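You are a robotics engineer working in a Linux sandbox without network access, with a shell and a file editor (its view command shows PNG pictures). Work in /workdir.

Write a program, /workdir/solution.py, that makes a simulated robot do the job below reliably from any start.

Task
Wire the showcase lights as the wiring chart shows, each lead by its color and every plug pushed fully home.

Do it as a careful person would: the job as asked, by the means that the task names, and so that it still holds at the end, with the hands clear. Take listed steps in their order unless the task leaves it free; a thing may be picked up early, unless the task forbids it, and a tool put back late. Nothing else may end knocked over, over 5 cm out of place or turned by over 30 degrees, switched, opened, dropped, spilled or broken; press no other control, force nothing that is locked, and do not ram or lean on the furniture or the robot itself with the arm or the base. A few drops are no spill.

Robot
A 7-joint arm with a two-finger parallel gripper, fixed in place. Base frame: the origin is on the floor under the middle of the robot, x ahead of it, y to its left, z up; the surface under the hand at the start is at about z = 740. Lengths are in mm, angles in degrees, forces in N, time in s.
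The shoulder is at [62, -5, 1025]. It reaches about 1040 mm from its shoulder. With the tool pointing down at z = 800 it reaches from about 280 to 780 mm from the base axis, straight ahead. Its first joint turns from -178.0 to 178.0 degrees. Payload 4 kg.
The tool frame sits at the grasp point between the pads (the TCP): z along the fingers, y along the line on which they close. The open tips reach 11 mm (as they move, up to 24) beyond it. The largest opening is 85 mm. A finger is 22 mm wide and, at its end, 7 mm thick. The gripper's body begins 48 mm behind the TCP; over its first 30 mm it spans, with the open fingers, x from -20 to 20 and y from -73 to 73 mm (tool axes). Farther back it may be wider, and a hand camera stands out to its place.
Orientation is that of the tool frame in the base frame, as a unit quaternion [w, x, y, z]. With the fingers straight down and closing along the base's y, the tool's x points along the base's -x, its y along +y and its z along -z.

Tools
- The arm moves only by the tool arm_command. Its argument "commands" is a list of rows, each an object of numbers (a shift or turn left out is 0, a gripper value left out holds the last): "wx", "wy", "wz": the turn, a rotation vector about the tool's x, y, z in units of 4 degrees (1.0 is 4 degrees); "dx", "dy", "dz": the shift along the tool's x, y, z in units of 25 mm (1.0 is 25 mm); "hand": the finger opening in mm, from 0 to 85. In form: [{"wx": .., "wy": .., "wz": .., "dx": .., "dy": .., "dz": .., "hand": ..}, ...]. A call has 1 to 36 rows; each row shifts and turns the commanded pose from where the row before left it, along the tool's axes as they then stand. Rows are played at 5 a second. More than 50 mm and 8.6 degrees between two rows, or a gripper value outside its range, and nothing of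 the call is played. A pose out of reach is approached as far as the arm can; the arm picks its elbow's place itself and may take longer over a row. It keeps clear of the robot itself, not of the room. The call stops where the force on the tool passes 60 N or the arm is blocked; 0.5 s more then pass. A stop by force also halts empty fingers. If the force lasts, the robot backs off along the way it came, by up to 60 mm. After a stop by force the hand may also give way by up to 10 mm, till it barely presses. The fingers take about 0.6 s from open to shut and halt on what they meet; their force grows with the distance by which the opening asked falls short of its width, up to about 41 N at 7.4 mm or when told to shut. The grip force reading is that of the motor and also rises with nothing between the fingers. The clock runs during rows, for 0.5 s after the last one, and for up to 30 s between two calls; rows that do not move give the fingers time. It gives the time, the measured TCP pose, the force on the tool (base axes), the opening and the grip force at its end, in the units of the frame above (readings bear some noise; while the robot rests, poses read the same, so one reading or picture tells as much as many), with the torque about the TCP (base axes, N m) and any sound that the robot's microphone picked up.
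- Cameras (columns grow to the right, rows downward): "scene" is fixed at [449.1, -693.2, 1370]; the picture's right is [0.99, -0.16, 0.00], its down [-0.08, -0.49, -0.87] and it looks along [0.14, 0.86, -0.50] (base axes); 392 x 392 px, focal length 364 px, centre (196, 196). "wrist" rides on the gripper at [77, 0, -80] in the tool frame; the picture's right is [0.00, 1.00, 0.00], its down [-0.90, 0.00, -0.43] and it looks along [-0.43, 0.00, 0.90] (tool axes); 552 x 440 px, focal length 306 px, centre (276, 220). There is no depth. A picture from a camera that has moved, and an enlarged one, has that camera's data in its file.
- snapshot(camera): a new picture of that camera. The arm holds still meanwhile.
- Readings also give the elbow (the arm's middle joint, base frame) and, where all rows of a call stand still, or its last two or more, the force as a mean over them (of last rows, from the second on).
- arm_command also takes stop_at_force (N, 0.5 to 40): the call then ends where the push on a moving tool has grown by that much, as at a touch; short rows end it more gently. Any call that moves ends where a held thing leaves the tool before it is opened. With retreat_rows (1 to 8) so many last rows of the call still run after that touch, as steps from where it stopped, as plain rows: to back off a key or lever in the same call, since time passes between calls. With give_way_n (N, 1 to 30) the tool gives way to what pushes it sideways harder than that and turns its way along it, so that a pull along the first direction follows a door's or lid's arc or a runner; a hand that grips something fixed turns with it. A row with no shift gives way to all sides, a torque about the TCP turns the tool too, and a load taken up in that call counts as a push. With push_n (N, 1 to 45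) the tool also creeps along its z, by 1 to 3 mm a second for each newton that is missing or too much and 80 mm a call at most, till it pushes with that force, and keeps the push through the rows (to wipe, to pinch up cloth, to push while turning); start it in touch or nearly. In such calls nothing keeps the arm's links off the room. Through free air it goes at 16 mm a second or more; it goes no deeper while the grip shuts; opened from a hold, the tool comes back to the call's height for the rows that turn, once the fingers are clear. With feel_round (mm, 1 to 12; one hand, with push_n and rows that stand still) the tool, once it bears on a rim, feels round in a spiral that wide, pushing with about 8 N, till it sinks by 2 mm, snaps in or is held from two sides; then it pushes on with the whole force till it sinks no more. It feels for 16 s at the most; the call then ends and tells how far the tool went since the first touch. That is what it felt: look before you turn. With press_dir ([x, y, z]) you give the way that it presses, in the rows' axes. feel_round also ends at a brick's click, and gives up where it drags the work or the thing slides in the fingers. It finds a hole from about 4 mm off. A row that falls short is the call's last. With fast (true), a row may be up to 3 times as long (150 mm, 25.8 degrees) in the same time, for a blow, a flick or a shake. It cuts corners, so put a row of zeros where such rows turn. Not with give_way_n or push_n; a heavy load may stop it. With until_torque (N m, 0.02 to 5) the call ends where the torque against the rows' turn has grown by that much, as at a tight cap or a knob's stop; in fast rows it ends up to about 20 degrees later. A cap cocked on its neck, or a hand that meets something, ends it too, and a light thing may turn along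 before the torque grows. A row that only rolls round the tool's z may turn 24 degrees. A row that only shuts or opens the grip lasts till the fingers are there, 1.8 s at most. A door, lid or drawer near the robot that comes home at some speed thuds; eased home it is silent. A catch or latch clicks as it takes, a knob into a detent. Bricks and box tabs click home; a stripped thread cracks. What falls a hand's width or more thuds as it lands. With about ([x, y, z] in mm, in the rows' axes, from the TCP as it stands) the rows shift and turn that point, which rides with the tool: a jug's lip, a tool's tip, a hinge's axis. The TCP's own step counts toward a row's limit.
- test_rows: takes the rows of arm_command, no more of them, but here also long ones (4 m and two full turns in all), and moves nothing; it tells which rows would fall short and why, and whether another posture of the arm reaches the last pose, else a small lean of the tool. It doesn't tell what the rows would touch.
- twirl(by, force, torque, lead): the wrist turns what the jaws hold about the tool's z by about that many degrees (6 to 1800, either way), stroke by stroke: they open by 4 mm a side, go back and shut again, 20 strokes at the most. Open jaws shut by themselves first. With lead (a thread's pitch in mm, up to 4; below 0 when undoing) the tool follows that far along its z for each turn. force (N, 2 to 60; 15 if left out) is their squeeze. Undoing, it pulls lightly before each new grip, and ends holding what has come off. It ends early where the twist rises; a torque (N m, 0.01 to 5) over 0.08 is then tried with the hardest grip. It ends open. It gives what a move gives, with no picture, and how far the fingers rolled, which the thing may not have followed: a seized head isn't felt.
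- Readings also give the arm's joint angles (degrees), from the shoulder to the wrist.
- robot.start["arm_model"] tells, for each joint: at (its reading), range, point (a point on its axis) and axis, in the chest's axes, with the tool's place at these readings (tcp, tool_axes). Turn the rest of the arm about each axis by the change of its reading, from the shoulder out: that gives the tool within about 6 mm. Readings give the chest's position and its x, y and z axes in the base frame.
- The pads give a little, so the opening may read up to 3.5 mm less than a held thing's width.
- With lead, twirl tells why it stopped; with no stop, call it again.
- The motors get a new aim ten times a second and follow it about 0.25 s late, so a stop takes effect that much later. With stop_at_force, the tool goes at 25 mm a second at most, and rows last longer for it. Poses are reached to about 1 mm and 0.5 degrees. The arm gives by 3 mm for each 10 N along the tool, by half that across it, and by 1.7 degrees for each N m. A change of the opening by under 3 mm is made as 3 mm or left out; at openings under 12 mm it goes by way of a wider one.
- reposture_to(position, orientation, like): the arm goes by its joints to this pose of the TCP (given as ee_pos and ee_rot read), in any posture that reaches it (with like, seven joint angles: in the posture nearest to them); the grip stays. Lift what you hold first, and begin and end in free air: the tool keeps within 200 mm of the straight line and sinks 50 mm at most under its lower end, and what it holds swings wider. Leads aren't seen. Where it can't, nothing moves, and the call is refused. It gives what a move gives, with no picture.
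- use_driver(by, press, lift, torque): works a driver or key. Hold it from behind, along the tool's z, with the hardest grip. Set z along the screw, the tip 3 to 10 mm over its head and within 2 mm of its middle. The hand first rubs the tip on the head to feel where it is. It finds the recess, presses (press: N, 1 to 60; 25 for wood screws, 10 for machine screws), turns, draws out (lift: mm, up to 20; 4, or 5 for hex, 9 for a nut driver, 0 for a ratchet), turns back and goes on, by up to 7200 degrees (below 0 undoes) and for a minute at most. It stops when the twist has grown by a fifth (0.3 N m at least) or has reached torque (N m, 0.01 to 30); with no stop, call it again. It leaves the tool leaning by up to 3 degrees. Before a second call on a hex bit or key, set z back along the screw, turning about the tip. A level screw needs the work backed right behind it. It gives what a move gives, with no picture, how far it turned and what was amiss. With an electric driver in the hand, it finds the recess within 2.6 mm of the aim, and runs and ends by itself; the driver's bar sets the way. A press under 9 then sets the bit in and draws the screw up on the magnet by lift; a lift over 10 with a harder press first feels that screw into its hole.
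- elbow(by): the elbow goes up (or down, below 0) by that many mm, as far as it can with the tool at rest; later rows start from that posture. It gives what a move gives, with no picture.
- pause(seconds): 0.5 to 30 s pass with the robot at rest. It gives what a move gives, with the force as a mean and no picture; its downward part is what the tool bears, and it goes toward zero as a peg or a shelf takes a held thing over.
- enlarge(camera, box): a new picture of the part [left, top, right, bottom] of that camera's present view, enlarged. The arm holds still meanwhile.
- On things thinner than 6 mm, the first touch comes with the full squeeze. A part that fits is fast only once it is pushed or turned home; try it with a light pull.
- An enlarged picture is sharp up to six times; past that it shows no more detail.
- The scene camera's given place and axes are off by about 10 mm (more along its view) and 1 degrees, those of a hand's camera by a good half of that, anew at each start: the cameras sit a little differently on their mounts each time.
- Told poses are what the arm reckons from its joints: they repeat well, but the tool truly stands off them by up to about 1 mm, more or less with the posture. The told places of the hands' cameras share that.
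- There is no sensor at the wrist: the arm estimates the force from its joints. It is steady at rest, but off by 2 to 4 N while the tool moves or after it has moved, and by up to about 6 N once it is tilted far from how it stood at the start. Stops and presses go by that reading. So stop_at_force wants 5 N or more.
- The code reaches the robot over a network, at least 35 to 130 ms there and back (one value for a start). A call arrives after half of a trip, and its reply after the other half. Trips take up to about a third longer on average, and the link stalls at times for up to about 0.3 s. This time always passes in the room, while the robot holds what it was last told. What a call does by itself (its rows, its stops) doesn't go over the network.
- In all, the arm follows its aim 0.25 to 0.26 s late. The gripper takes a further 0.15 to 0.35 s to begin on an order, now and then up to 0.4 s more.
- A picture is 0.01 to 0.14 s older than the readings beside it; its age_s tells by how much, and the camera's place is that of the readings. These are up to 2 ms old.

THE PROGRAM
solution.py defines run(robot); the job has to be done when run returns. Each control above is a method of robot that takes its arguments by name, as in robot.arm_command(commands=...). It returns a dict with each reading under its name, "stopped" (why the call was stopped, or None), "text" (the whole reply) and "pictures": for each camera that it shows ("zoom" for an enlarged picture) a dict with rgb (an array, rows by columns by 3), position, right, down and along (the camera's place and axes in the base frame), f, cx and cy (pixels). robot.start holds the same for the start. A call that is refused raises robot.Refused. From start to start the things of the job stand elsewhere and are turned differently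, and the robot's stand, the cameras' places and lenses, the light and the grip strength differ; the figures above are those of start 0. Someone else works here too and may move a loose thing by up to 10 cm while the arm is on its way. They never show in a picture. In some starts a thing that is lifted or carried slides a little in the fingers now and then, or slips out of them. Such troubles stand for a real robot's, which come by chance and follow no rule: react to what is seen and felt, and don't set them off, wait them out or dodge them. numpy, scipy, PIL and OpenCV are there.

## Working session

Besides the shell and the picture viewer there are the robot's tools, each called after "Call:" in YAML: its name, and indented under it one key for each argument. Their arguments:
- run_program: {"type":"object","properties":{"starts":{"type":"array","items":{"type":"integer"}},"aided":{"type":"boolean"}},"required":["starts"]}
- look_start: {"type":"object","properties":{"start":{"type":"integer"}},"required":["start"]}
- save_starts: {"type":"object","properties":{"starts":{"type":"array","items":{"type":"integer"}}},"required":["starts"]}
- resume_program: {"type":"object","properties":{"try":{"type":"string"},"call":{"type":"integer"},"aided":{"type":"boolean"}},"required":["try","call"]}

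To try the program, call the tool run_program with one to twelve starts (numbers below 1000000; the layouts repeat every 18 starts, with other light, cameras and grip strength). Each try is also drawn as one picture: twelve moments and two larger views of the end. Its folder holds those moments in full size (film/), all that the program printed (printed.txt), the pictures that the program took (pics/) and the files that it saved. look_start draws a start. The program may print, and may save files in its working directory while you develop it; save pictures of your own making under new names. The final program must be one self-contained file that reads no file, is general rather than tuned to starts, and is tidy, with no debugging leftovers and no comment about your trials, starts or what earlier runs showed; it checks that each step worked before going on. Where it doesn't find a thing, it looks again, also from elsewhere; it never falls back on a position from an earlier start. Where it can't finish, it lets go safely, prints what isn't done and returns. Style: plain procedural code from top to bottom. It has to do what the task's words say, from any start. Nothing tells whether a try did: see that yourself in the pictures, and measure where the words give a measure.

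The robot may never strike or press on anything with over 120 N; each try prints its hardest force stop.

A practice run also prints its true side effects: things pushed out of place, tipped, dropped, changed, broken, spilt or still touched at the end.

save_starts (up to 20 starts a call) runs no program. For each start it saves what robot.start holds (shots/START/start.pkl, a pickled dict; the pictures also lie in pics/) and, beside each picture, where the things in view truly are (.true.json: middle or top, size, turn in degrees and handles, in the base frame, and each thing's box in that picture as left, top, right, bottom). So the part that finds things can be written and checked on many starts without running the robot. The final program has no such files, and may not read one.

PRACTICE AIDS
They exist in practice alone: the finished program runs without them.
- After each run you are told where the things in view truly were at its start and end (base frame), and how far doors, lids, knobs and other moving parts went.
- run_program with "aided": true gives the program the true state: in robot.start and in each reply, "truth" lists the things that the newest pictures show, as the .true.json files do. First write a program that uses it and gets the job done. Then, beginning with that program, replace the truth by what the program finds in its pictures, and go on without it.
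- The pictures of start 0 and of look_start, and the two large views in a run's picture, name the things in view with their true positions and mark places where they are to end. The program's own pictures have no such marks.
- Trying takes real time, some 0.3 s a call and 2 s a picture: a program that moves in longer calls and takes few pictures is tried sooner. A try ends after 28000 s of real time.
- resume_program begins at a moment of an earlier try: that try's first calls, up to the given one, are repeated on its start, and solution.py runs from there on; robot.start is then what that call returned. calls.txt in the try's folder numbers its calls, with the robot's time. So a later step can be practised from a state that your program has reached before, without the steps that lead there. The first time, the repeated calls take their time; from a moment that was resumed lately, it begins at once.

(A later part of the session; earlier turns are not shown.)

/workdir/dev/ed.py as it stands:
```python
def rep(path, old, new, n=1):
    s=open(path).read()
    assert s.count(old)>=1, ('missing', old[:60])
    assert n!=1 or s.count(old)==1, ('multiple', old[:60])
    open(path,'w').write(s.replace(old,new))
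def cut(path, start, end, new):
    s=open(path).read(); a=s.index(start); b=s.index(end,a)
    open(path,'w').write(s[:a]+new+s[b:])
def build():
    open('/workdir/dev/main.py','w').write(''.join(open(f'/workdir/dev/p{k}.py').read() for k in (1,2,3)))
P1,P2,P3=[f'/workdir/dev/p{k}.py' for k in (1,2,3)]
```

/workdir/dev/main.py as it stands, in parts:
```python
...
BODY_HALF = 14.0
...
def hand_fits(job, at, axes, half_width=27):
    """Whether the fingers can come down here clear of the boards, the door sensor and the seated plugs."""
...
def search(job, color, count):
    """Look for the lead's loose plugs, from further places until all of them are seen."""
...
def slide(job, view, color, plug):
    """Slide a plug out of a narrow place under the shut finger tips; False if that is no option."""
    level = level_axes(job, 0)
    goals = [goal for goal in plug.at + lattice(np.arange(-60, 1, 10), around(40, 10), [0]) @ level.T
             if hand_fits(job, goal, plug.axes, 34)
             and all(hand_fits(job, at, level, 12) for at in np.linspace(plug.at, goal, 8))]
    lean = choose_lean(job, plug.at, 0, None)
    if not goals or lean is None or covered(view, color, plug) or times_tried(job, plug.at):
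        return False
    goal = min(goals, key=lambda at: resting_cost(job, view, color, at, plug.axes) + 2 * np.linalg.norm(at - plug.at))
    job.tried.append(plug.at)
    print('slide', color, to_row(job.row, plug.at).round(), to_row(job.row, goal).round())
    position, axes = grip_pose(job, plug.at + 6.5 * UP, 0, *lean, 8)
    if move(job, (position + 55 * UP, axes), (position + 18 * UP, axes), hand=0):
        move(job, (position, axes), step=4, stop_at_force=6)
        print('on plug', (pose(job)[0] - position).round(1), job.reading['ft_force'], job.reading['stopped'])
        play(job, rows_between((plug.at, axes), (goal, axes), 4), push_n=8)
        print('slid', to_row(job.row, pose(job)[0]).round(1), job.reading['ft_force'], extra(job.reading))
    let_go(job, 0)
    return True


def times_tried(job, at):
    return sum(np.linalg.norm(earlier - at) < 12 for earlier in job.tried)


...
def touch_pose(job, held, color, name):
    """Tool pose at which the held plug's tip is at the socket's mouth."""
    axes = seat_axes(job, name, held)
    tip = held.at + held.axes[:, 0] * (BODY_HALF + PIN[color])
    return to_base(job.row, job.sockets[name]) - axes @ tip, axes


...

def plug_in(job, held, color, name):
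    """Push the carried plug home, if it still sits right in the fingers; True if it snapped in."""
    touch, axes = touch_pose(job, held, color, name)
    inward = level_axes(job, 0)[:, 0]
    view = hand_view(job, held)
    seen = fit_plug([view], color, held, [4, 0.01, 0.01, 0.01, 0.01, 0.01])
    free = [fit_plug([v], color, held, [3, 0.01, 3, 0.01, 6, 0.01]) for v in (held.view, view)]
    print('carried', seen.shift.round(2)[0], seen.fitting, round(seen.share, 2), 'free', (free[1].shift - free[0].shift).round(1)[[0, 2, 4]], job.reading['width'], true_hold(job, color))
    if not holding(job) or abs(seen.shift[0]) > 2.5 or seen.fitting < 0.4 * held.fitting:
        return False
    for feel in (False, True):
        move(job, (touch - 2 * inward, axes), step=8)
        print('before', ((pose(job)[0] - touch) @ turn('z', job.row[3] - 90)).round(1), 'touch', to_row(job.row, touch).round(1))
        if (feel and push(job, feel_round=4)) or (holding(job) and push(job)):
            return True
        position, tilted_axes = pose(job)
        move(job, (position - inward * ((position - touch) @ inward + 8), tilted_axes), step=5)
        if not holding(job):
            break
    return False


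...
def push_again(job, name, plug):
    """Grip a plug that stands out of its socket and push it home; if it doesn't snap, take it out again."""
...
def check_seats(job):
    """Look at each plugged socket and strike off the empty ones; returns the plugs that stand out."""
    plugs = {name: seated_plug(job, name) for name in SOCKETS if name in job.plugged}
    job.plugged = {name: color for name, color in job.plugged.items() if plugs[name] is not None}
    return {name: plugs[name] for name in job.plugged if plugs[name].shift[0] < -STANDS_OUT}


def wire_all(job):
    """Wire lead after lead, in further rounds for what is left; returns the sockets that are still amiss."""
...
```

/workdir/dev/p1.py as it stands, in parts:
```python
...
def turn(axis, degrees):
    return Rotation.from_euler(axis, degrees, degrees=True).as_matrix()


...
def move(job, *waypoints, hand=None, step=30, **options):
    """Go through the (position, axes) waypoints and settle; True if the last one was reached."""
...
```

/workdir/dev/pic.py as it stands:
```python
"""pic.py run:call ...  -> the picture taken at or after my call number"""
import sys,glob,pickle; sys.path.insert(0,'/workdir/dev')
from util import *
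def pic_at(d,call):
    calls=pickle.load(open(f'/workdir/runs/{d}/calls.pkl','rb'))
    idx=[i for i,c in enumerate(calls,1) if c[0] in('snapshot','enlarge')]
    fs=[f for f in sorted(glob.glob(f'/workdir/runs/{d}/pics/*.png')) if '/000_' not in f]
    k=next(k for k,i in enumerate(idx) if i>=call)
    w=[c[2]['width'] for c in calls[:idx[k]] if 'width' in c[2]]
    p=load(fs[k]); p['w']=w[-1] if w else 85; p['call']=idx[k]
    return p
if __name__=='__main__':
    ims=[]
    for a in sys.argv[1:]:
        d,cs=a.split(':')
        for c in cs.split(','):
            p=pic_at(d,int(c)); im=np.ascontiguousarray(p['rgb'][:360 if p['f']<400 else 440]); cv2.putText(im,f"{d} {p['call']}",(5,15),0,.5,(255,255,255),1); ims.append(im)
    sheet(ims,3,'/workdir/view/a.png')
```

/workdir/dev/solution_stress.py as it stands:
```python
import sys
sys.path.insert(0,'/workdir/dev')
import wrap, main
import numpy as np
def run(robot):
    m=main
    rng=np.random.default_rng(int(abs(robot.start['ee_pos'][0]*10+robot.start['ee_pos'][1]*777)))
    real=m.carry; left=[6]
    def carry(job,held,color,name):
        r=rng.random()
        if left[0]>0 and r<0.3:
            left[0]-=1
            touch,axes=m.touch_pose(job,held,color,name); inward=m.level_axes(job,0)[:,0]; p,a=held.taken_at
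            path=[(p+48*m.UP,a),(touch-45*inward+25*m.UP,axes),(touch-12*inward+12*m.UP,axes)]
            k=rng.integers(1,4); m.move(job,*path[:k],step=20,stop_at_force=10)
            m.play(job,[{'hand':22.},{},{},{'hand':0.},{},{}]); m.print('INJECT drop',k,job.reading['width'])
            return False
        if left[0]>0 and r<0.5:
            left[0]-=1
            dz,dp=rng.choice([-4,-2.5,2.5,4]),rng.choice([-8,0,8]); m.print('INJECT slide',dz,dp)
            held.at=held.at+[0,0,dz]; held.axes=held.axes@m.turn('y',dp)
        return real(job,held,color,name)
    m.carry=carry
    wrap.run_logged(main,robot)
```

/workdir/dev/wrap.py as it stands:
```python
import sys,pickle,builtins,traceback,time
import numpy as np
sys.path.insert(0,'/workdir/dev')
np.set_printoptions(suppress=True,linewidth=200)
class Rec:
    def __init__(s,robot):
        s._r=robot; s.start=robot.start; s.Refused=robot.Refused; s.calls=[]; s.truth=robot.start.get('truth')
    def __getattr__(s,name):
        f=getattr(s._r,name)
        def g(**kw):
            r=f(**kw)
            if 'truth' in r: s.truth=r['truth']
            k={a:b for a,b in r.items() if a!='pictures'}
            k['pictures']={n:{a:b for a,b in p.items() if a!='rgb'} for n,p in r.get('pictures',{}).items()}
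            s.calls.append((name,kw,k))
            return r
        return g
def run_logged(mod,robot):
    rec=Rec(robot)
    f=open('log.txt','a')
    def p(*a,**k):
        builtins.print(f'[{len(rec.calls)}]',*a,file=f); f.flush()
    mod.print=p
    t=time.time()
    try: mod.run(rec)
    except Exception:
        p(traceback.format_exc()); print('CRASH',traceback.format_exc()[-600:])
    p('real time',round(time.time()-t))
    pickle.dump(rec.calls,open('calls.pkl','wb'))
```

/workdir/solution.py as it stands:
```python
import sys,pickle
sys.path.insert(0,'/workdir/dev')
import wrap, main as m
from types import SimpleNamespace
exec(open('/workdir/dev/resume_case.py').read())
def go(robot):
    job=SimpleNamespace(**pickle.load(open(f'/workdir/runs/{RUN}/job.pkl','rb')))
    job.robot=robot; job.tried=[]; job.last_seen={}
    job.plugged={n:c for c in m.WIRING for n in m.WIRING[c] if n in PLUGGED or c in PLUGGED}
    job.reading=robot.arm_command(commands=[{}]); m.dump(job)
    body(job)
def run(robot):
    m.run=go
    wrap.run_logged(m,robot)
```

```bash
cd /workdir && cut -c1-260 runs/018_start202/log.txt
```

```text
[5] == black [([133.0, -41.0], -20, 0.98)] 340.2
[7] hover black [133.5 -43.5 -25.8] -22 lean 0 0 share 0.79 covered False crowded True fits False ('err', [1.8, 0.8, -0.6], -1, 'tilt', 86, 'z', 747.0)
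[7] slide black [133. -43. -26.] [153. -43. -26.]
[9] on plug [-0.2 -0.2  4.7] [0.8, -0.6, 2.3] stopped in row 6: the force on the tool changed by as much as was asked; the commanded pose now lies on the row's line, as far along as the tool got
[10] slid [151.1 -42.5   4.5] [-1.9, 2.2, 6.2] []
[14] == black [([143.0, -42.0], -20, 0.91)] 354.8
[16] hover black [142.8 -45.5 -25.8] -25 lean 0 0 share 0.75 covered False crowded False fits False ('err', [1.0, 1.1, -0.6], 0, 'tilt', 86, 'z', 747.0)
[18] drag black 96 [128. -74. -29.] -25 [ 137. -169.  -29.] 31
[20] at cord [0.2 0.1 0.1] [-0.2, 1.0, 1.9] None
[21] cord grip 7.5 40.1
[22] dragged 7.5 [1.5, 1.5, 0.7] None
[26] == black [([135.0, -98.0], -10, 0.95)] 378.1
[28] hover black [135.5 -99.3 -25.8] -10 lean 0 0 share 0.74 covered False crowded False fits True ('err', [1.4, 0.1, -0.6], 0, 'tilt', 85, 'z', 747.0)
[31] grip [-0.9, -0.7, 1.4] 12.8 40.9 [55.7, 46.9, 36.7, 104.2, 139.8, -42.6, 38.2] None
[32] held [-1.1  0.  19.9] -0.31 23 0.5 False ('true centre', [-1.9, 0.6, 19.2], 'tilt', 86, 'dyaw', 0)
[34] carried 0.76 19 0.43 free [ 2.6 -3.  -7.2] 12.8 ('true centre', [-1.8, -0.2, 18.2], 'tilt', 86, 'dyaw', 0)
[35] before [-0.1 -1.7  0.4] touch [160.1 -29.   19.8]
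[36] pushed {} [160.7 -21.2  19.8] [ -1.9 -23.6   9.3] 397.6 ['mean force: [-14.19, -12.49, 7.16]']
[39] before [-0.4 -2.1 -0.8] touch [160.1 -29.   19.8]
[40] pushed {'feel_round': 4} [160.1 -21.1  20.2] [-0.  -1.8  0.7] 409.7 ['mean force: [-6.84, -6.34, 0.12]', 'the tool went since the first touch: [2.4, 2.8, 0.5]', 'stopped in row 12: it sank and bears again, or is held from two sides; the commanded pose is 
[42] pushed {} [160.3 -20.5  20.4] [ -3.4 -23.6   9.5] 414.5 ['mean force: [-17.11, -13.17, 8.7]']
[51] == black [([136.0, -93.0], 0, 0.93)] 431.5
[53] hover black [136.5 -94.4 -25.8] -4 lean 0 0 share 0.72 covered False crowded False fits True ('err', [2.1, 0.7, -1.6], 0, 'tilt', 83, 'z', 748.0)
[56] grip [-0.7, 1.6, 1.2] 13.3 40.5 [54.8, 47.1, 35.7, 103.1, 140.7, -43.0, 42.6] None
[57] held [-1.5 -0.  19.5] 0.01 21 0.47 False ('true centre', [-2.0, 0.2, 17.9], 'tilt', 83, 'dyaw', 1)
[59] carried 0.51 19 0.45 free [-0.3  0.5 -2.1] 12.8 ('true centre', [-1.7, -0.1, 18.0], 'tilt', 83, 'dyaw', 0)
[60] before [-0.1 -2.  -0.1] touch [160.1 -29.4  19.4]
[61] pushed {} [160.8 -22.5  19.8] [ -2.4 -23.5   9.8] 450.8 ['mean force: [-14.96, -12.16, 7.79]']
[64] before [ 0.4 -2.4  0.5] touch [160.1 -29.4  19.4]
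[65] pushed {'feel_round': 4} [161.2 -21.7  20.5] [-0.  -1.4 -1.2] 469.1 ['mean force: [-6.22, -6.23, 0.28]', 'the tool went since the first touch: [2.7, 2.2, 0.6]', 'stopped in row 12: it sank and bears again, or is held from two sides; the commanded pose is 
[67] pushed {} [161.3 -21.2  20.7] [ -3.3 -23.7   7.9] 473.9 ['mean force: [-17.37, -13.33, 7.08]']
[76] seated power supply OUT [ 0.27 -0.3   0.    0.01  0.   -0.15] 47 0.51 top 117 ('err', [1.0, 1.2, 1.1], 0, 'tilt', 90, 'z', 771.0)
[78] seated dimmer IN [ 0.11 -0.13  0.    0.57  0.    0.  ] 59 0.64 top 117 ('err', [1.1, 0.2, 1.2], 0, 'tilt', 91, 'z', 771.0)
[80] seated dimmer OUT [ 0.76 -0.33  0.    0.38  0.   -0.15] 75 0.81 top 117 ('err', [1.2, 0.6, 1.1], 0, 'tilt', 90, 'z', 771.0)
[82] seated splitter IN [ 0.7  -0.27  0.    0.34  0.    0.32] 54 0.59 top 117 ('err', [1.0, 1.4, 1.4], 0, 'tilt', 90, 'z', 771.0)
[82] dict_keys([])
[82] real time 121
```

```bash
cd /workdir && python3 - <<'EOF'
import glob,re,collections
C=collections.defaultdict(lambda:[0,0]); 
for f in sorted(glob.glob('runs/*/log.txt')):
    L=open(f).read().split('\n')
    for i,l in enumerate(L):
        m=re.search(r"carried .*'tilt', (\d+)",l)
        if m and 'INJECT' not in L[i-1]:
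            t=int(m.group(1))
            nx=[x for x in L[i+1:i+4] if ' pushed' in x]
            if nx:
                ok='snap' in nx[0]; C[t][ok]+=1
                if abs(t-90)>2 or not ok: print(f[5:-8],l[:130],ok)
print({k:C[k] for k in sorted(C)})
EOF
cp runs/017_start202/job.pkl runs/018_start202/job.pkl; python3 dev/pic.py 018_start202:7,16,28,32,53,57
```

```text
009_start7 [77] carried 0.15 32 0.67 free [ 0.9 -0.7 -0.5] 12.8 ('true centre', [0.5, -0.1, 22.1], 'tilt', 100, 'dyaw', 0) False
009_start7 [99] carried 0.11 36 0.72 free [ 1.3 -1.2 -2. ] 12.8 ('true centre', [1.2, 0.4, 21.9], 'tilt', 100, 'dyaw', 0) False
009_start7 [131] carried 0.18 29 0.63 free [ 0.9 -0.8 -1.7] 12.8 ('true centre', [-0.1, 0.1, 21.7], 'tilt', 100, 'dyaw', 0) False
009_start7 [153] carried 0.22 27 0.6 free [ 0.9 -0.6 -1. ] 12.8 ('true centre', [0.5, 0.3, 21.2], 'tilt', 100, 'dyaw', 0) False
011_start1 [61] carried -0.02 19 0.4 free [ 0.3 -0.8 -4.3] 12.9 ('true centre', [-2.9, -0.8, 23.0], 'tilt', 95, 'dyaw', 0) True
011_start2 [46] carried 0.04 32 0.73 free [ 0.5 -0.8 -2.2] 12.8 ('true centre', [-0.2, -0.2, 21.7], 'tilt', 93, 'dyaw', 0) True
012_start11 [61] carried -1.58 19 0.4 free [ 2.1 -4.9 -8.1] 12.9 ('true centre', [-2.3, 0.7, 21.4], 'tilt', 94, 'dyaw', 0) False
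012_start12 [207] carried -0.09 24 0.62 free [ 0.1 -0.3 -0.6] 12.9 ('true centre', [-1.9, 0.1, 20.6], 'tilt', 93, 'dyaw', 0) True
013_start12 [73] carried 0.62 25 0.62 free [ 1.1 -0.9 -2.5] 12.9 ('true centre', [-1.3, -0.5, 20.4], 'tilt', 94, 'dyaw', 0) True
013_start12 [142] carried 0.01 18 0.41 free [ 1.  -1.5 -4. ] 12.9 ('true centre', [-3.9, 0.2, 23.3], 'tilt', 94, 'dyaw', 0) True
013_start12 [187] carried 0.09 23 0.53 free [ 0.2 -0.   0. ] 13.2 ('true centre', [0.3, 0.1, 18.7], 'tilt', 86, 'dyaw', 0) True
013_start12 [202] carried -0.28 32 0.71 free [ 0.1 -0.7 -2.2] 13.2 ('true centre', [1.2, 0.3, 20.2], 'tilt', 93, 'dyaw', 1) True
017_start25 [236] carried -1.25 30 0.56 free [ 1.3 -1.8  1.5] 12.8 ('true centre', [2.1, 0.6, 23.4], 'tilt', 88, 'dyaw', -10) False
017_start31 [198] carried -0.2 37 0.73 free [ 1.2 -1.5 -3.2] 12.7 ('true centre', [1.3, -0.2, 21.7], 'tilt', 93, 'dyaw', -4) True
018_start202 [34] carried 0.76 19 0.43 free [ 2.6 -3.  -7.2] 12.8 ('true centre', [-1.8, -0.2, 18.2], 'tilt', 86, 'dyaw', 0) False
018_start202 [59] carried 0.51 19 0.45 free [-0.3  0.5 -2.1] 12.8 ('true centre', [-1.7, -0.1, 18.0], 'tilt', 83, 'dyaw', 0) False
{83: [1, 0], 86: [1, 1], 88: [1, 2], 89: [0, 15], 90: [0, 215], 91: [0, 48], 92: [0, 5], 93: [0, 4], 94: [1, 2], 95: [0, 1], 100: [4, 0]}
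```

View /workdir/view/a.png

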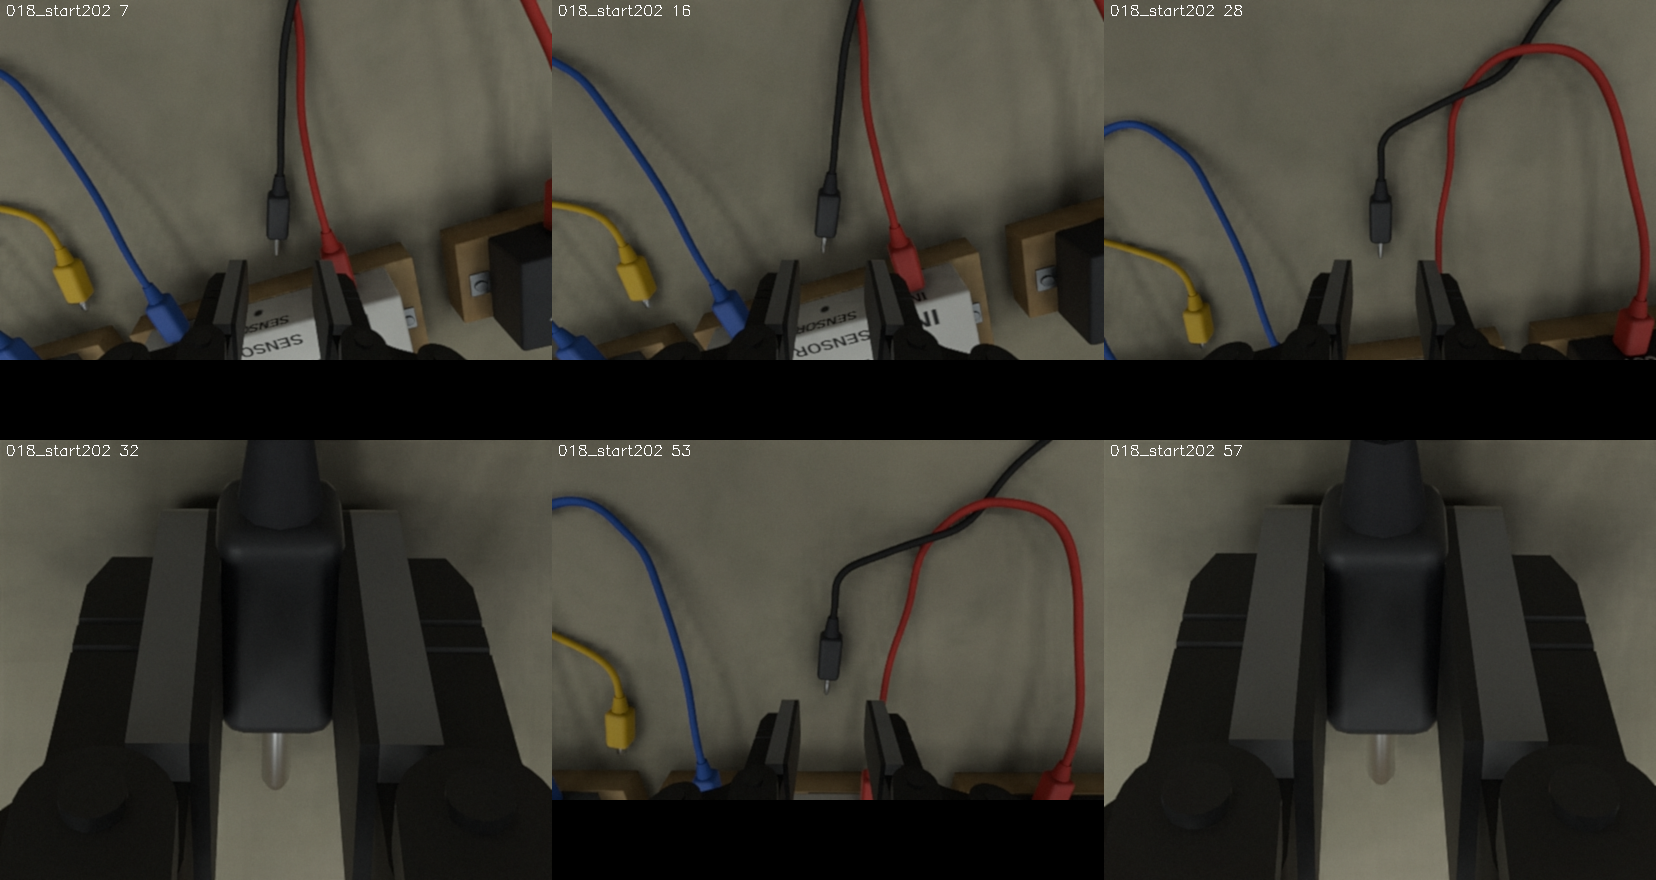

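```bash
cd /workdir && cat > /tmp/e.py <<'EOF'
import sys; sys.path.insert(0,'/workdir/dev')
from ed import *
rep(P3,'or times_tried(job, plug.at):','or times_tried(job, plug.at) > 1:')
rep(P3,'hand_fits(job, goal, plug.axes, 34)','hand_fits(job, goal, plug.axes, 37)')
rep(P3,'''def plug_in(job, held, color, name):
    """Push the carried plug home, if it still sits right in the fingers; True if it snapped in."""
    touch, axes = touch_pose(job, held, color, name)
''','''def tipped(held, degrees):
    """The hold if the cord has tipped the plug nose down by this much."""
    axes = held.axes @ turn("y", degrees)
    return SimpleNamespace(at=held.at + BODY_HALF * (held.axes - axes)[:, 0], axes=axes)


def plug_in(job, held, color, name):
    """Push the carried plug home, if it still sits right in the fingers; True if it snapped in."""
''')
rep(P3,'''    for feel in (False, True):
        move(job, (touch - 2 * inward, axes), step=8)
        print('before', ''','''    for tip, feel in ((0, False), (0, True), (6, True), (-6, True)):
        touch, axes = touch_pose(job, tipped(held, tip), color, name)
        move(job, (touch - 8 * inward, axes), (touch - 2 * inward, axes), step=8)
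        print('before', tip, ''')
build()
EOF
python3 /tmp/e.py
```

```text
(no output)
```

Call:
resume_program:
  try: "017_start202"
  call: 165
  aided: true

```text
start 202: the program ran to its end; ended at 429 s after 56 calls; force stops 0; side effects: none; picture: runs/019_start202/film.png
truly, at the start (base frame, mm): red lead middle [427.0, 204.0, 744.0]; red plug middle [491.0, 286.0, 746.0], turned -56.0 degrees; red plug middle [527.0, 233.0, 746.0], turned -56.0 degrees; blue lead middle [454.0, 69.0, 744.0]; blue plug middle [517.0, 152.0, 746.0], turned -55.0 degrees; blue plug middle [553.0, 100.0, 747.0], turned -55.0 degrees; yellow lead middle [563.0, 87.0, 743.0]; yellow plug middle [613.0, 181.0, 746.0], turned -77.0 degrees; yellow plug middle [627.0, 119.0, 746.0], turned -77.0 degrees; green lead middle [733.0, -176.0, 744.0]; green plug middle [716.0, -74.0, 746.0], turned -8.0 degrees; green plug middle [779.0, -83.0, 746.0], turned -8.0 degrees; sensor lead middle [291.0, 290.0, 743.0]; black plug middle [424.0, 322.0, 746.0], turned -45.0 degrees
truly, at the end (base frame, mm): red lead middle [388.0, 292.0, 758.0]; red plug middle [416.0, 401.0, 771.0], turned -45.0 degrees; red plug middle [493.0, 324.0, 771.0], turned -45.0 degrees; blue lead middle [532.0, 148.0, 757.0]; blue plug middle [564.0, 253.0, 771.0], turned -45.0 degrees; blue plug middle [638.0, 179.0, 771.0], turned -45.0 degrees; yellow lead middle [565.0, 84.0, 743.0]; yellow plug middle [586.0, 189.0, 746.0], turned -60.0 degrees; yellow plug middle [628.0, 122.0, 746.0], turned -75.0 degrees; green plug middle [716.0, -74.0, 746.0], turned -8.0 degrees; green plug middle [779.0, -83.0, 746.0], turned -8.0 degrees; sensor lead middle [359.0, 283.0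, 750.0]; black plug middle [530.0, 290.0, 771.0], turned -45.0 degrees; wiring chart middle [820.0, 398.0, 873.0], turned -39.0 degrees
```

```bash
cd /workdir && cut -c1-230 runs/019_start202/log.txt
```

```text
[5] == black [([133.0, -41.0], -20, 0.97)] 340.2
[7] hover black [133.5 -43.3 -25.8] -22 lean 0 0 share 0.82 covered False crowded True fits False ('err', [2.0, 0.9, -0.6], -1, 'tilt', 86, 'z', 747.0)
[7] slide black [133. -43. -26.] [153. -53. -26.]
[9] on plug [-0.8  0.1  4.7] [0.8, -0.2, 2.1] stopped in row 6: the force on the tool changed by as much as was asked; the commanded pose now lies on the row's line, as far along as the tool got
[10] slid [151.1 -50.9   4.5] [0.6, 3.9, 7.3] []
[14] == black [([143.0, -46.0], -30, 0.92)] 354.8
[16] hover black [143.2 -47.6 -25.8] -26 lean 0 0 share 0.73 covered False crowded False fits False ('err', [1.8, 1.0, -0.6], 0, 'tilt', 87, 'z', 747.0)
[16] slide black [143. -48. -26.] [153. -58. -26.]
[18] on plug [-0.   0.1  4.6] [-0.2, -0.7, 1.6] stopped in row 6: the force on the tool changed by as much as was asked; the commanded pose now lies on the row's line, as far along as the tool got
[19] slid [150.6 -54.3   4.5] [-1.6, 4.5, 9.3] []
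[23] == black [([148.0, -49.0], -30, 0.96)] 369.4
[25] hover black [148.  -50.8 -25.8] -30 lean 0 0 share 0.75 covered False crowded False fits True ('err', [0.8, 0.6, -0.6], 0, 'tilt', 87, 'z', 747.0)
[28] grip [0.6, 0.6, 1.3] 13.3 41.3 [56.6, 52.7, 42.3, 93.6, 136.3, -51.4, 17.6] None
[29] held [-1.8 -0.  20.1] 0.24 26 0.58 False ('true centre', [-2.9, 0.4, 19.7], 'tilt', 87, 'dyaw', 0)
[31] carried 0.14 18 0.41 free [ 1.1 -1.3 -1.8] 12.8 ('true centre', [-2.3, -0.2, 19.1], 'tilt', 87, 'dyaw', 0)
[32] before 0 [ 0.3 -1.5  0.6] touch [160.1 -29.7  20. ]
[33] pushed {} [160.7 -20.9  20. ] [ -1.7 -23.3   6. ] 388.4 ['mean force: [-14.08, -12.33, 4.95]']
[36] before 0 [-0.9 -2.  -1. ] touch [160.1 -29.7  20. ]
[37] pushed {'feel_round': 4} [160.3 -20.8  20.6] [-0.3 -1.3  0.2] 400.9 ['mean force: [-6.46, -6.6, 0.58]', 'the tool went since the first touch: [3.0, 3.4, 1.0]', 'stopped in row 12: it sank and bears again, or is held from two 
[39] pushed {} [160.3 -20.2  20.9] [ -1.2 -24.4   8.5] 405.7 ['mean force: [-16.22, -14.52, 7.68]']
[42] before 6 [ 0.3 -2.8 -0.4] touch [160.1 -31.7  18.3]
[43] pushed {'feel_round': 4} [160.6 -16.1  18.4] [ 0.3 -1.7  0.3] 414.7 ['mean force: [-6.68, -5.93, 2.24]', 'the tool went since the first touch: [7.7, 7.8, 1.8]', 'heard: snap', 'stopped in row 12: it sank and bears again, or i
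[48] seated power supply OUT [ 0.59 -0.17  0.    0.56  0.    0.19] 41 0.45 top 117 ('err', [1.0, 1.2, 1.1], 0, 'tilt', 90, 'z', 771.0)
[50] seated dimmer IN [ 0.17 -0.12  0.    0.83  0.   -0.03] 46 0.5 top 117 ('err', [1.1, 0.2, 1.2], 0, 'tilt', 90, 'z', 771.0)
[52] seated dimmer SENSOR [ 0.84 -0.02  0.    0.81 -0.    0.08] 67 0.72 top 117 ('err', [1.3, 0.4, 1.0], 0, 'tilt', 89, 'z', 771.0)
[54] seated dimmer OUT [ 0.45 -0.12  0.    0.82  0.   -0.19] 69 0.75 top 117 ('err', [1.2, 0.6, 1.1], 0, 'tilt', 90, 'z', 771.0)
[56] seated splitter IN [ 0.76 -0.09  0.    0.74  0.    0.09] 54 0.59 top 117 ('err', [1.0, 1.4, 1.4], 0, 'tilt', 90, 'z', 771.0)
[56] dict_keys([])
[56] real time 77
```

```bash
cd /workdir && sed -n 283,289p runs/017_start202/calls.txt; cat > dev/resume_case.py <<'EOF'
RUN='017_start202'; PLUGGED=['red','blue','yellow','green']
def body(job):
    for name, plug in m.check_seats(job).items():
        m.push_again(job, name, plug)
    m.print(m.wire_all(job))
EOF
```

```text
283 565.5 s arm_command
284 567.3 s arm_command
285 568.9 s arm_command
286 570.9 s arm_command
287 574.8 s arm_command
288 574.9 s snapshot
289 576.8 s arm_command
```

Call:
resume_program:
  try: "017_start202"
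  call: 286
  aided: true

```text
start 202: the program ran to its end; ended at 821 s after 138 calls; force stops 0; side effects: none; picture: runs/020_start202/film.png
truly, at the start (base frame, mm): red lead middle [427.0, 204.0, 744.0]; red plug middle [491.0, 286.0, 746.0], turned -56.0 degrees; red plug middle [527.0, 233.0, 746.0], turned -56.0 degrees; blue lead middle [454.0, 69.0, 744.0]; blue plug middle [517.0, 152.0, 746.0], turned -55.0 degrees; blue plug middle [553.0, 100.0, 747.0], turned -55.0 degrees; yellow lead middle [563.0, 87.0, 743.0]; yellow plug middle [613.0, 181.0, 746.0], turned -77.0 degrees; yellow plug middle [627.0, 119.0, 746.0], turned -77.0 degrees; green lead middle [733.0, -176.0, 744.0]; green plug middle [716.0, -74.0, 746.0], turned -8.0 degrees; green plug middle [779.0, -83.0, 746.0], turned -8.0 degrees; sensor lead middle [291.0, 290.0, 743.0]; black plug middle [424.0, 322.0, 746.0], turned -45.0 degrees
truly, at the end (base frame, mm): red lead middle [389.0, 293.0, 758.0]; red plug middle [415.0, 401.0, 771.0], turned -45.0 degrees; red plug middle [493.0, 324.0, 771.0], turned -45.0 degrees; blue lead middle [532.0, 148.0, 757.0]; blue plug middle [564.0, 253.0, 771.0], turned -45.0 degrees; blue plug middle [638.0, 179.0, 771.0], turned -45.0 degrees; yellow lead middle [697.0, 22.0, 757.0]; yellow plug middle [669.0, 148.0, 771.0], turned -45.0 degrees; yellow plug middle [808.0, 9.0, 771.0], turned -45.0 degrees; green lead middle [749.0, -48.0, 760.0]; green plug middle [731.0, 86.0, 771.0], turned -45.0 degrees; green plug middle [882.0, -65.0, 771.0], turned -45.0 degrees; sensor lead middle [358.0, 285.0, 751.0]; black plug middle [530.0, 290.0, 771.0], turned -45.0 degrees; wiring chart middle [820.0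, 398.0, 873.0], turned -39.0 degrees
```

```bash
cd /workdir && cut -c1-200 runs/020_start202/log.txt
```

```text
[3] seated power supply OUT [ 0.47 -0.22  0.    0.7   0.   -0.28] 49 0.53 top 117 ('err', [1.0, 1.2, 1.1], 0, 'tilt', 90, 'z', 771.0)
[5] seated dimmer IN [-2.35 -0.13  0.    0.57  0.   -0.2 ] 67 0.73 top 117 ('err', [3.2, 0.9, 3.2], 0, 'tilt', 96, 'z', 769.0)
[7] seated dimmer OUT [ 0.7   0.06  0.    0.61  0.   -0.22] 77 0.83 top 117 ('err', [1.2, 0.6, 1.1], 0, 'tilt', 90, 'z', 771.0)
[9] seated splitter IN [ 0.46 -0.45  0.    0.59  0.   -0.11] 48 0.52 top 117 ('err', [1.0, 1.4, 1.4], 0, 'tilt', 90, 'z', 771.0)
[11] seated splitter A [ 0.91 -0.25  0.    0.13 -0.   -0.24] 23 0.25 top 117 ('err', [1.2, 1.2, 1.2], 0, 'tilt', 90, 'z', 771.0)
[13] seated splitter C [ 0.88 -0.06  0.    0.59 -0.   -0.2 ] 59 0.63 top 117 ('err', [1.3, 1.0, 1.1], 0, 'tilt', 90, 'z', 771.0)
[15] seated shelf light IN [ 0.67  0.28  0.   15.68  0.    5.09] 46 0.54 top 117 ('err', [1.3, 0.9, 1.2], 0, 'tilt', 90, 'z', 771.0)
[17] seated puck light IN [ 0.59 -0.02  0.    0.12 -0.    2.22] 62 0.74 top 117 ('err', [1.5, 0.6, 1.2], 0, 'tilt', 89, 'z', 771.0)
[21] pushed {} [110.8 -19.1  21. ] [  0.1 -23.8   9.8] 600.4 ['mean force: [-14.77, -15.29, 9.14]']
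[23] pulled out 12.8 [0.7, 1.1, 0.6] ['mean force: [0.77, 1.13, 0.81]', 'heard: pop']
[30] park black for red [127. -94.] -40 riding True gap 15 cost 50.0 (array([163., -94.]), -45)
[32] hover black [125.7 -96.4 -25.8] -42 lean 0 0 share 0.76 covered False crowded True fits True ('err', [0.7, 0.8, -0.6], -1, 'tilt', 89, 'z', 747.0)
[34] grip [-1.0, -0.3, 2.6] 26.4 0.0 [65.4, 51.4, 52.1, 104.0, 128.1, -52.2, 14.5] stopped in row 4: the force on the tool changed by as much as was asked; the commanded pose now lies on the row's lin
[38] drag black 808 [  45. -215.  -29.] -53 [ -69. -199.  -29.] -33
[40] at cord [-0.5 -0.2  0.1] [0.4, 0.9, 1.1] None
[41] cord grip 3.2 40.7
[42] dragged 2.9 [-0.3, 0.1, 0.9] None
[46] park black for red [  59. -145.] -60 riding True gap 20 cost 86.0 (array([ 59., -73.]), -45)
[48] hover black [  59.8 -145.8  -25.8] -60 lean 0 0 share 0.61 covered False crowded True fits True ('err', [1.7, 1.3, -1.6], 4, 'tilt', 90, 'z', 748.0)
[50] grip [-0.8, -0.2, 3.9] 26.4 0.1 [76.2, 47.6, 53.0, 115.8, 124.5, -46.0, -5.0] stopped in row 5: the force on the tool changed by as much as was asked; the commanded pose now lies on the row's lin
[54] drag black 344 [ -30. -223.  -29.] -41 [-126. -287.  -29.] -5
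[56] at cord [-0.8  0.1  0.2] [0.3, 0.6, 1.3] None
[57] cord grip 3.2 40.8
[58] dragged 2.9 [0.4, 0.6, 1.6] None
[62] park black for red [ -24. -223.] -80 riding True gap 73 cost 137.0 (array([ -48., -175.]), -45)
[64] hover black [ -20.4 -222.6  -25.8] -69 lean 0 0 share 0.46 covered False crowded True fits True ('err', [2.7, 1.1, -3.6], 4, 'tilt', 86, 'z', 750.0)
[66] grip [-0.1, -0.5, 1.6] 26.1 0.1 [73.6, 34.2, 25.9, 128.5, 143.4, -24.3, -42.0] stopped in row 4: the force on the tool changed by as much as was asked; the commanded pose now lies on the row's li
[70] drag black 211 [ -82. -244.  -29.] -49 [-197. -236.  -29.] -21
[72] at cord [ 0.1 -0.   2.4] [-0.4, -0.4, 7.5] None
[78] == red [([-4.0, -190.0], -40, 0.99)] 715.8
[80] hover red [  -2.6 -191.   -25.8] -44 lean 0 0 share 0.85 covered False crowded False fits True ('err', [0.8, 0.5, -0.6], 0, 'tilt', 89, 'z', 747.0)
[83] grip [-0.3, 0.6, 2.4] 13.3 40.9 [68.0, 36.9, 23.7, 123.4, 146.9, -26.0, -17.1] None
[84] held [-1.4  0.  19.2] -0.76 25 0.56 False ('true centre', [-1.0, -0.3, 18.7], 'tilt', 90, 'dyaw', 0)
[86] carried 0.11 23 0.51 free [ 0.7 -0.9 -1.1] 13.3 ('true centre', [-0.9, -0.1, 18.8], 'tilt', 90, 'dyaw', 0)
[87] before 0 [ 0.1 -1.6 -0.1] touch [110.1 -24.9  19.3]
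[88] pushed {} [110.9 -15.8  18.2] [ -0.  -23.9   7.7] 740.5 ['mean force: [-12.9, -13.04, 5.44]', 'heard: snap']
[93] == black [([126.0, -46.0], -30, 0.89)] 748.0
[95] hover black [127.5 -50.6 -25.8] -28 lean 0 0 share 0.7 covered False crowded True fits False ('err', [1.5, 1.1, -4.6], 2, 'tilt', 68, 'z', 751.0)
[97] drag black 213 [  40. -192.  -29.] -53 [ -67. -235.  -29.] -18
[99] at cord [ 0.2  0.3 -0.3] [0.4, 1.6, 1.2] None
[100] cord grip 3.2 40.7
[101] dragged 3.2 [0.4, 0.9, 0.8] None
[105] == black [([90.0, -149.0], -70, 0.87)] 773.4
[107] hover black [  90.4 -150.   -25.8] -70 lean 0 0 share 0.71 covered False crowded True fits True ('err', [0.1, 1.1, 0.4], 0, 'tilt', 90, 'z', 746.0)
[110] grip [-0.6, 0.5, 1.5] 13.3 41.4 [64.3, 43.1, 40.0, 115.7, 134.4, -37.8, -19.1] None
[111] held [-4.3  0.  22.6] 2.75 24 0.56 False ('true centre', [-5.2, 0.3, 22.1], 'tilt', 91, 'dyaw', 0)
[113] carried -0.34 20 0.47 free [ 1.6 -1.6  5.1] 13.3 ('true centre', [-5.1, -0.1, 22.2], 'tilt', 90, 'dyaw', 0)
[114] before 0 [-0.  -2.6  0. ] touch [160.1 -32.2  22.5]
[115] pushed {} [160.5 -17.5  21.2] [ -0.9 -24.2   8.7] 795.9 ['mean force: [-12.39, -11.32, 5.57]', 'heard: snap']
[120] seated power supply OUT [ 0.34  0.08  0.    0.51  0.   -0.46] 50 0.54 top 117 ('err', [1.7, 0.5, 1.1], 0, 'tilt', 90, 'z', 771.0)
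[122] seated dimmer IN [ 0.49 -0.12  0.    0.04  0.    0.2 ] 48 0.52 top 117 ('err', [1.1, 0.2, 1.2], 0, 'tilt', 90, 'z', 771.0)
[124] seated dimmer SENSOR [ 0.96 -0.13  0.   -0.99 -0.   -0.62] 64 0.69 top 117 ('err', [1.3, 0.4, 1.0], 0, 'tilt', 90, 'z', 771.0)
[126] seated dimmer OUT [ 0.48 -0.12  0.    0.57  0.   -0.29] 69 0.74 top 117 ('err', [1.2, 0.6, 1.1], 0, 'tilt', 90, 'z', 771.0)
[128] seated splitter IN [ 0.54 -0.18  0.    0.61  0.   -0.05] 51 0.55 top 117 ('err', [1.0, 1.4, 1.4], 0, 'tilt', 90, 'z', 771.0)
[130] seated splitter A [ 0.87 -0.39  0.    0.77  0.   -0.35] 27 0.29 top 117 ('err', [1.2, 1.2, 1.2], 0, 'tilt', 90, 'z', 771.0)
[132] seated splitter C [ 0.51 -0.47  0.    0.57 -0.   -0.39] 60 0.65 top 117 ('err', [1.3, 1.0, 1.1], 0, 'tilt', 90, 'z', 771.0)
[134] seated shelf light IN [ 0.74  0.22  0.   13.35  0.    4.95] 45 0.53 top 117 ('err', [1.3, 0.9, 1.2], 0, 'tilt', 90, 'z', 771.0)
[136] seated puck light IN [ 0.66 -0.16  0.    0.08 -0.    2.04] 63 0.75 top 117 ('err', [1.5, 0.6, 1.2], 0, 'tilt', 89, 'z', 771.0)
[136] amiss []
[138] []
[138] real time 172
```

```bash
cd /workdir && cp dev/solution_stress.py solution.py
```

```text
(no output)
```

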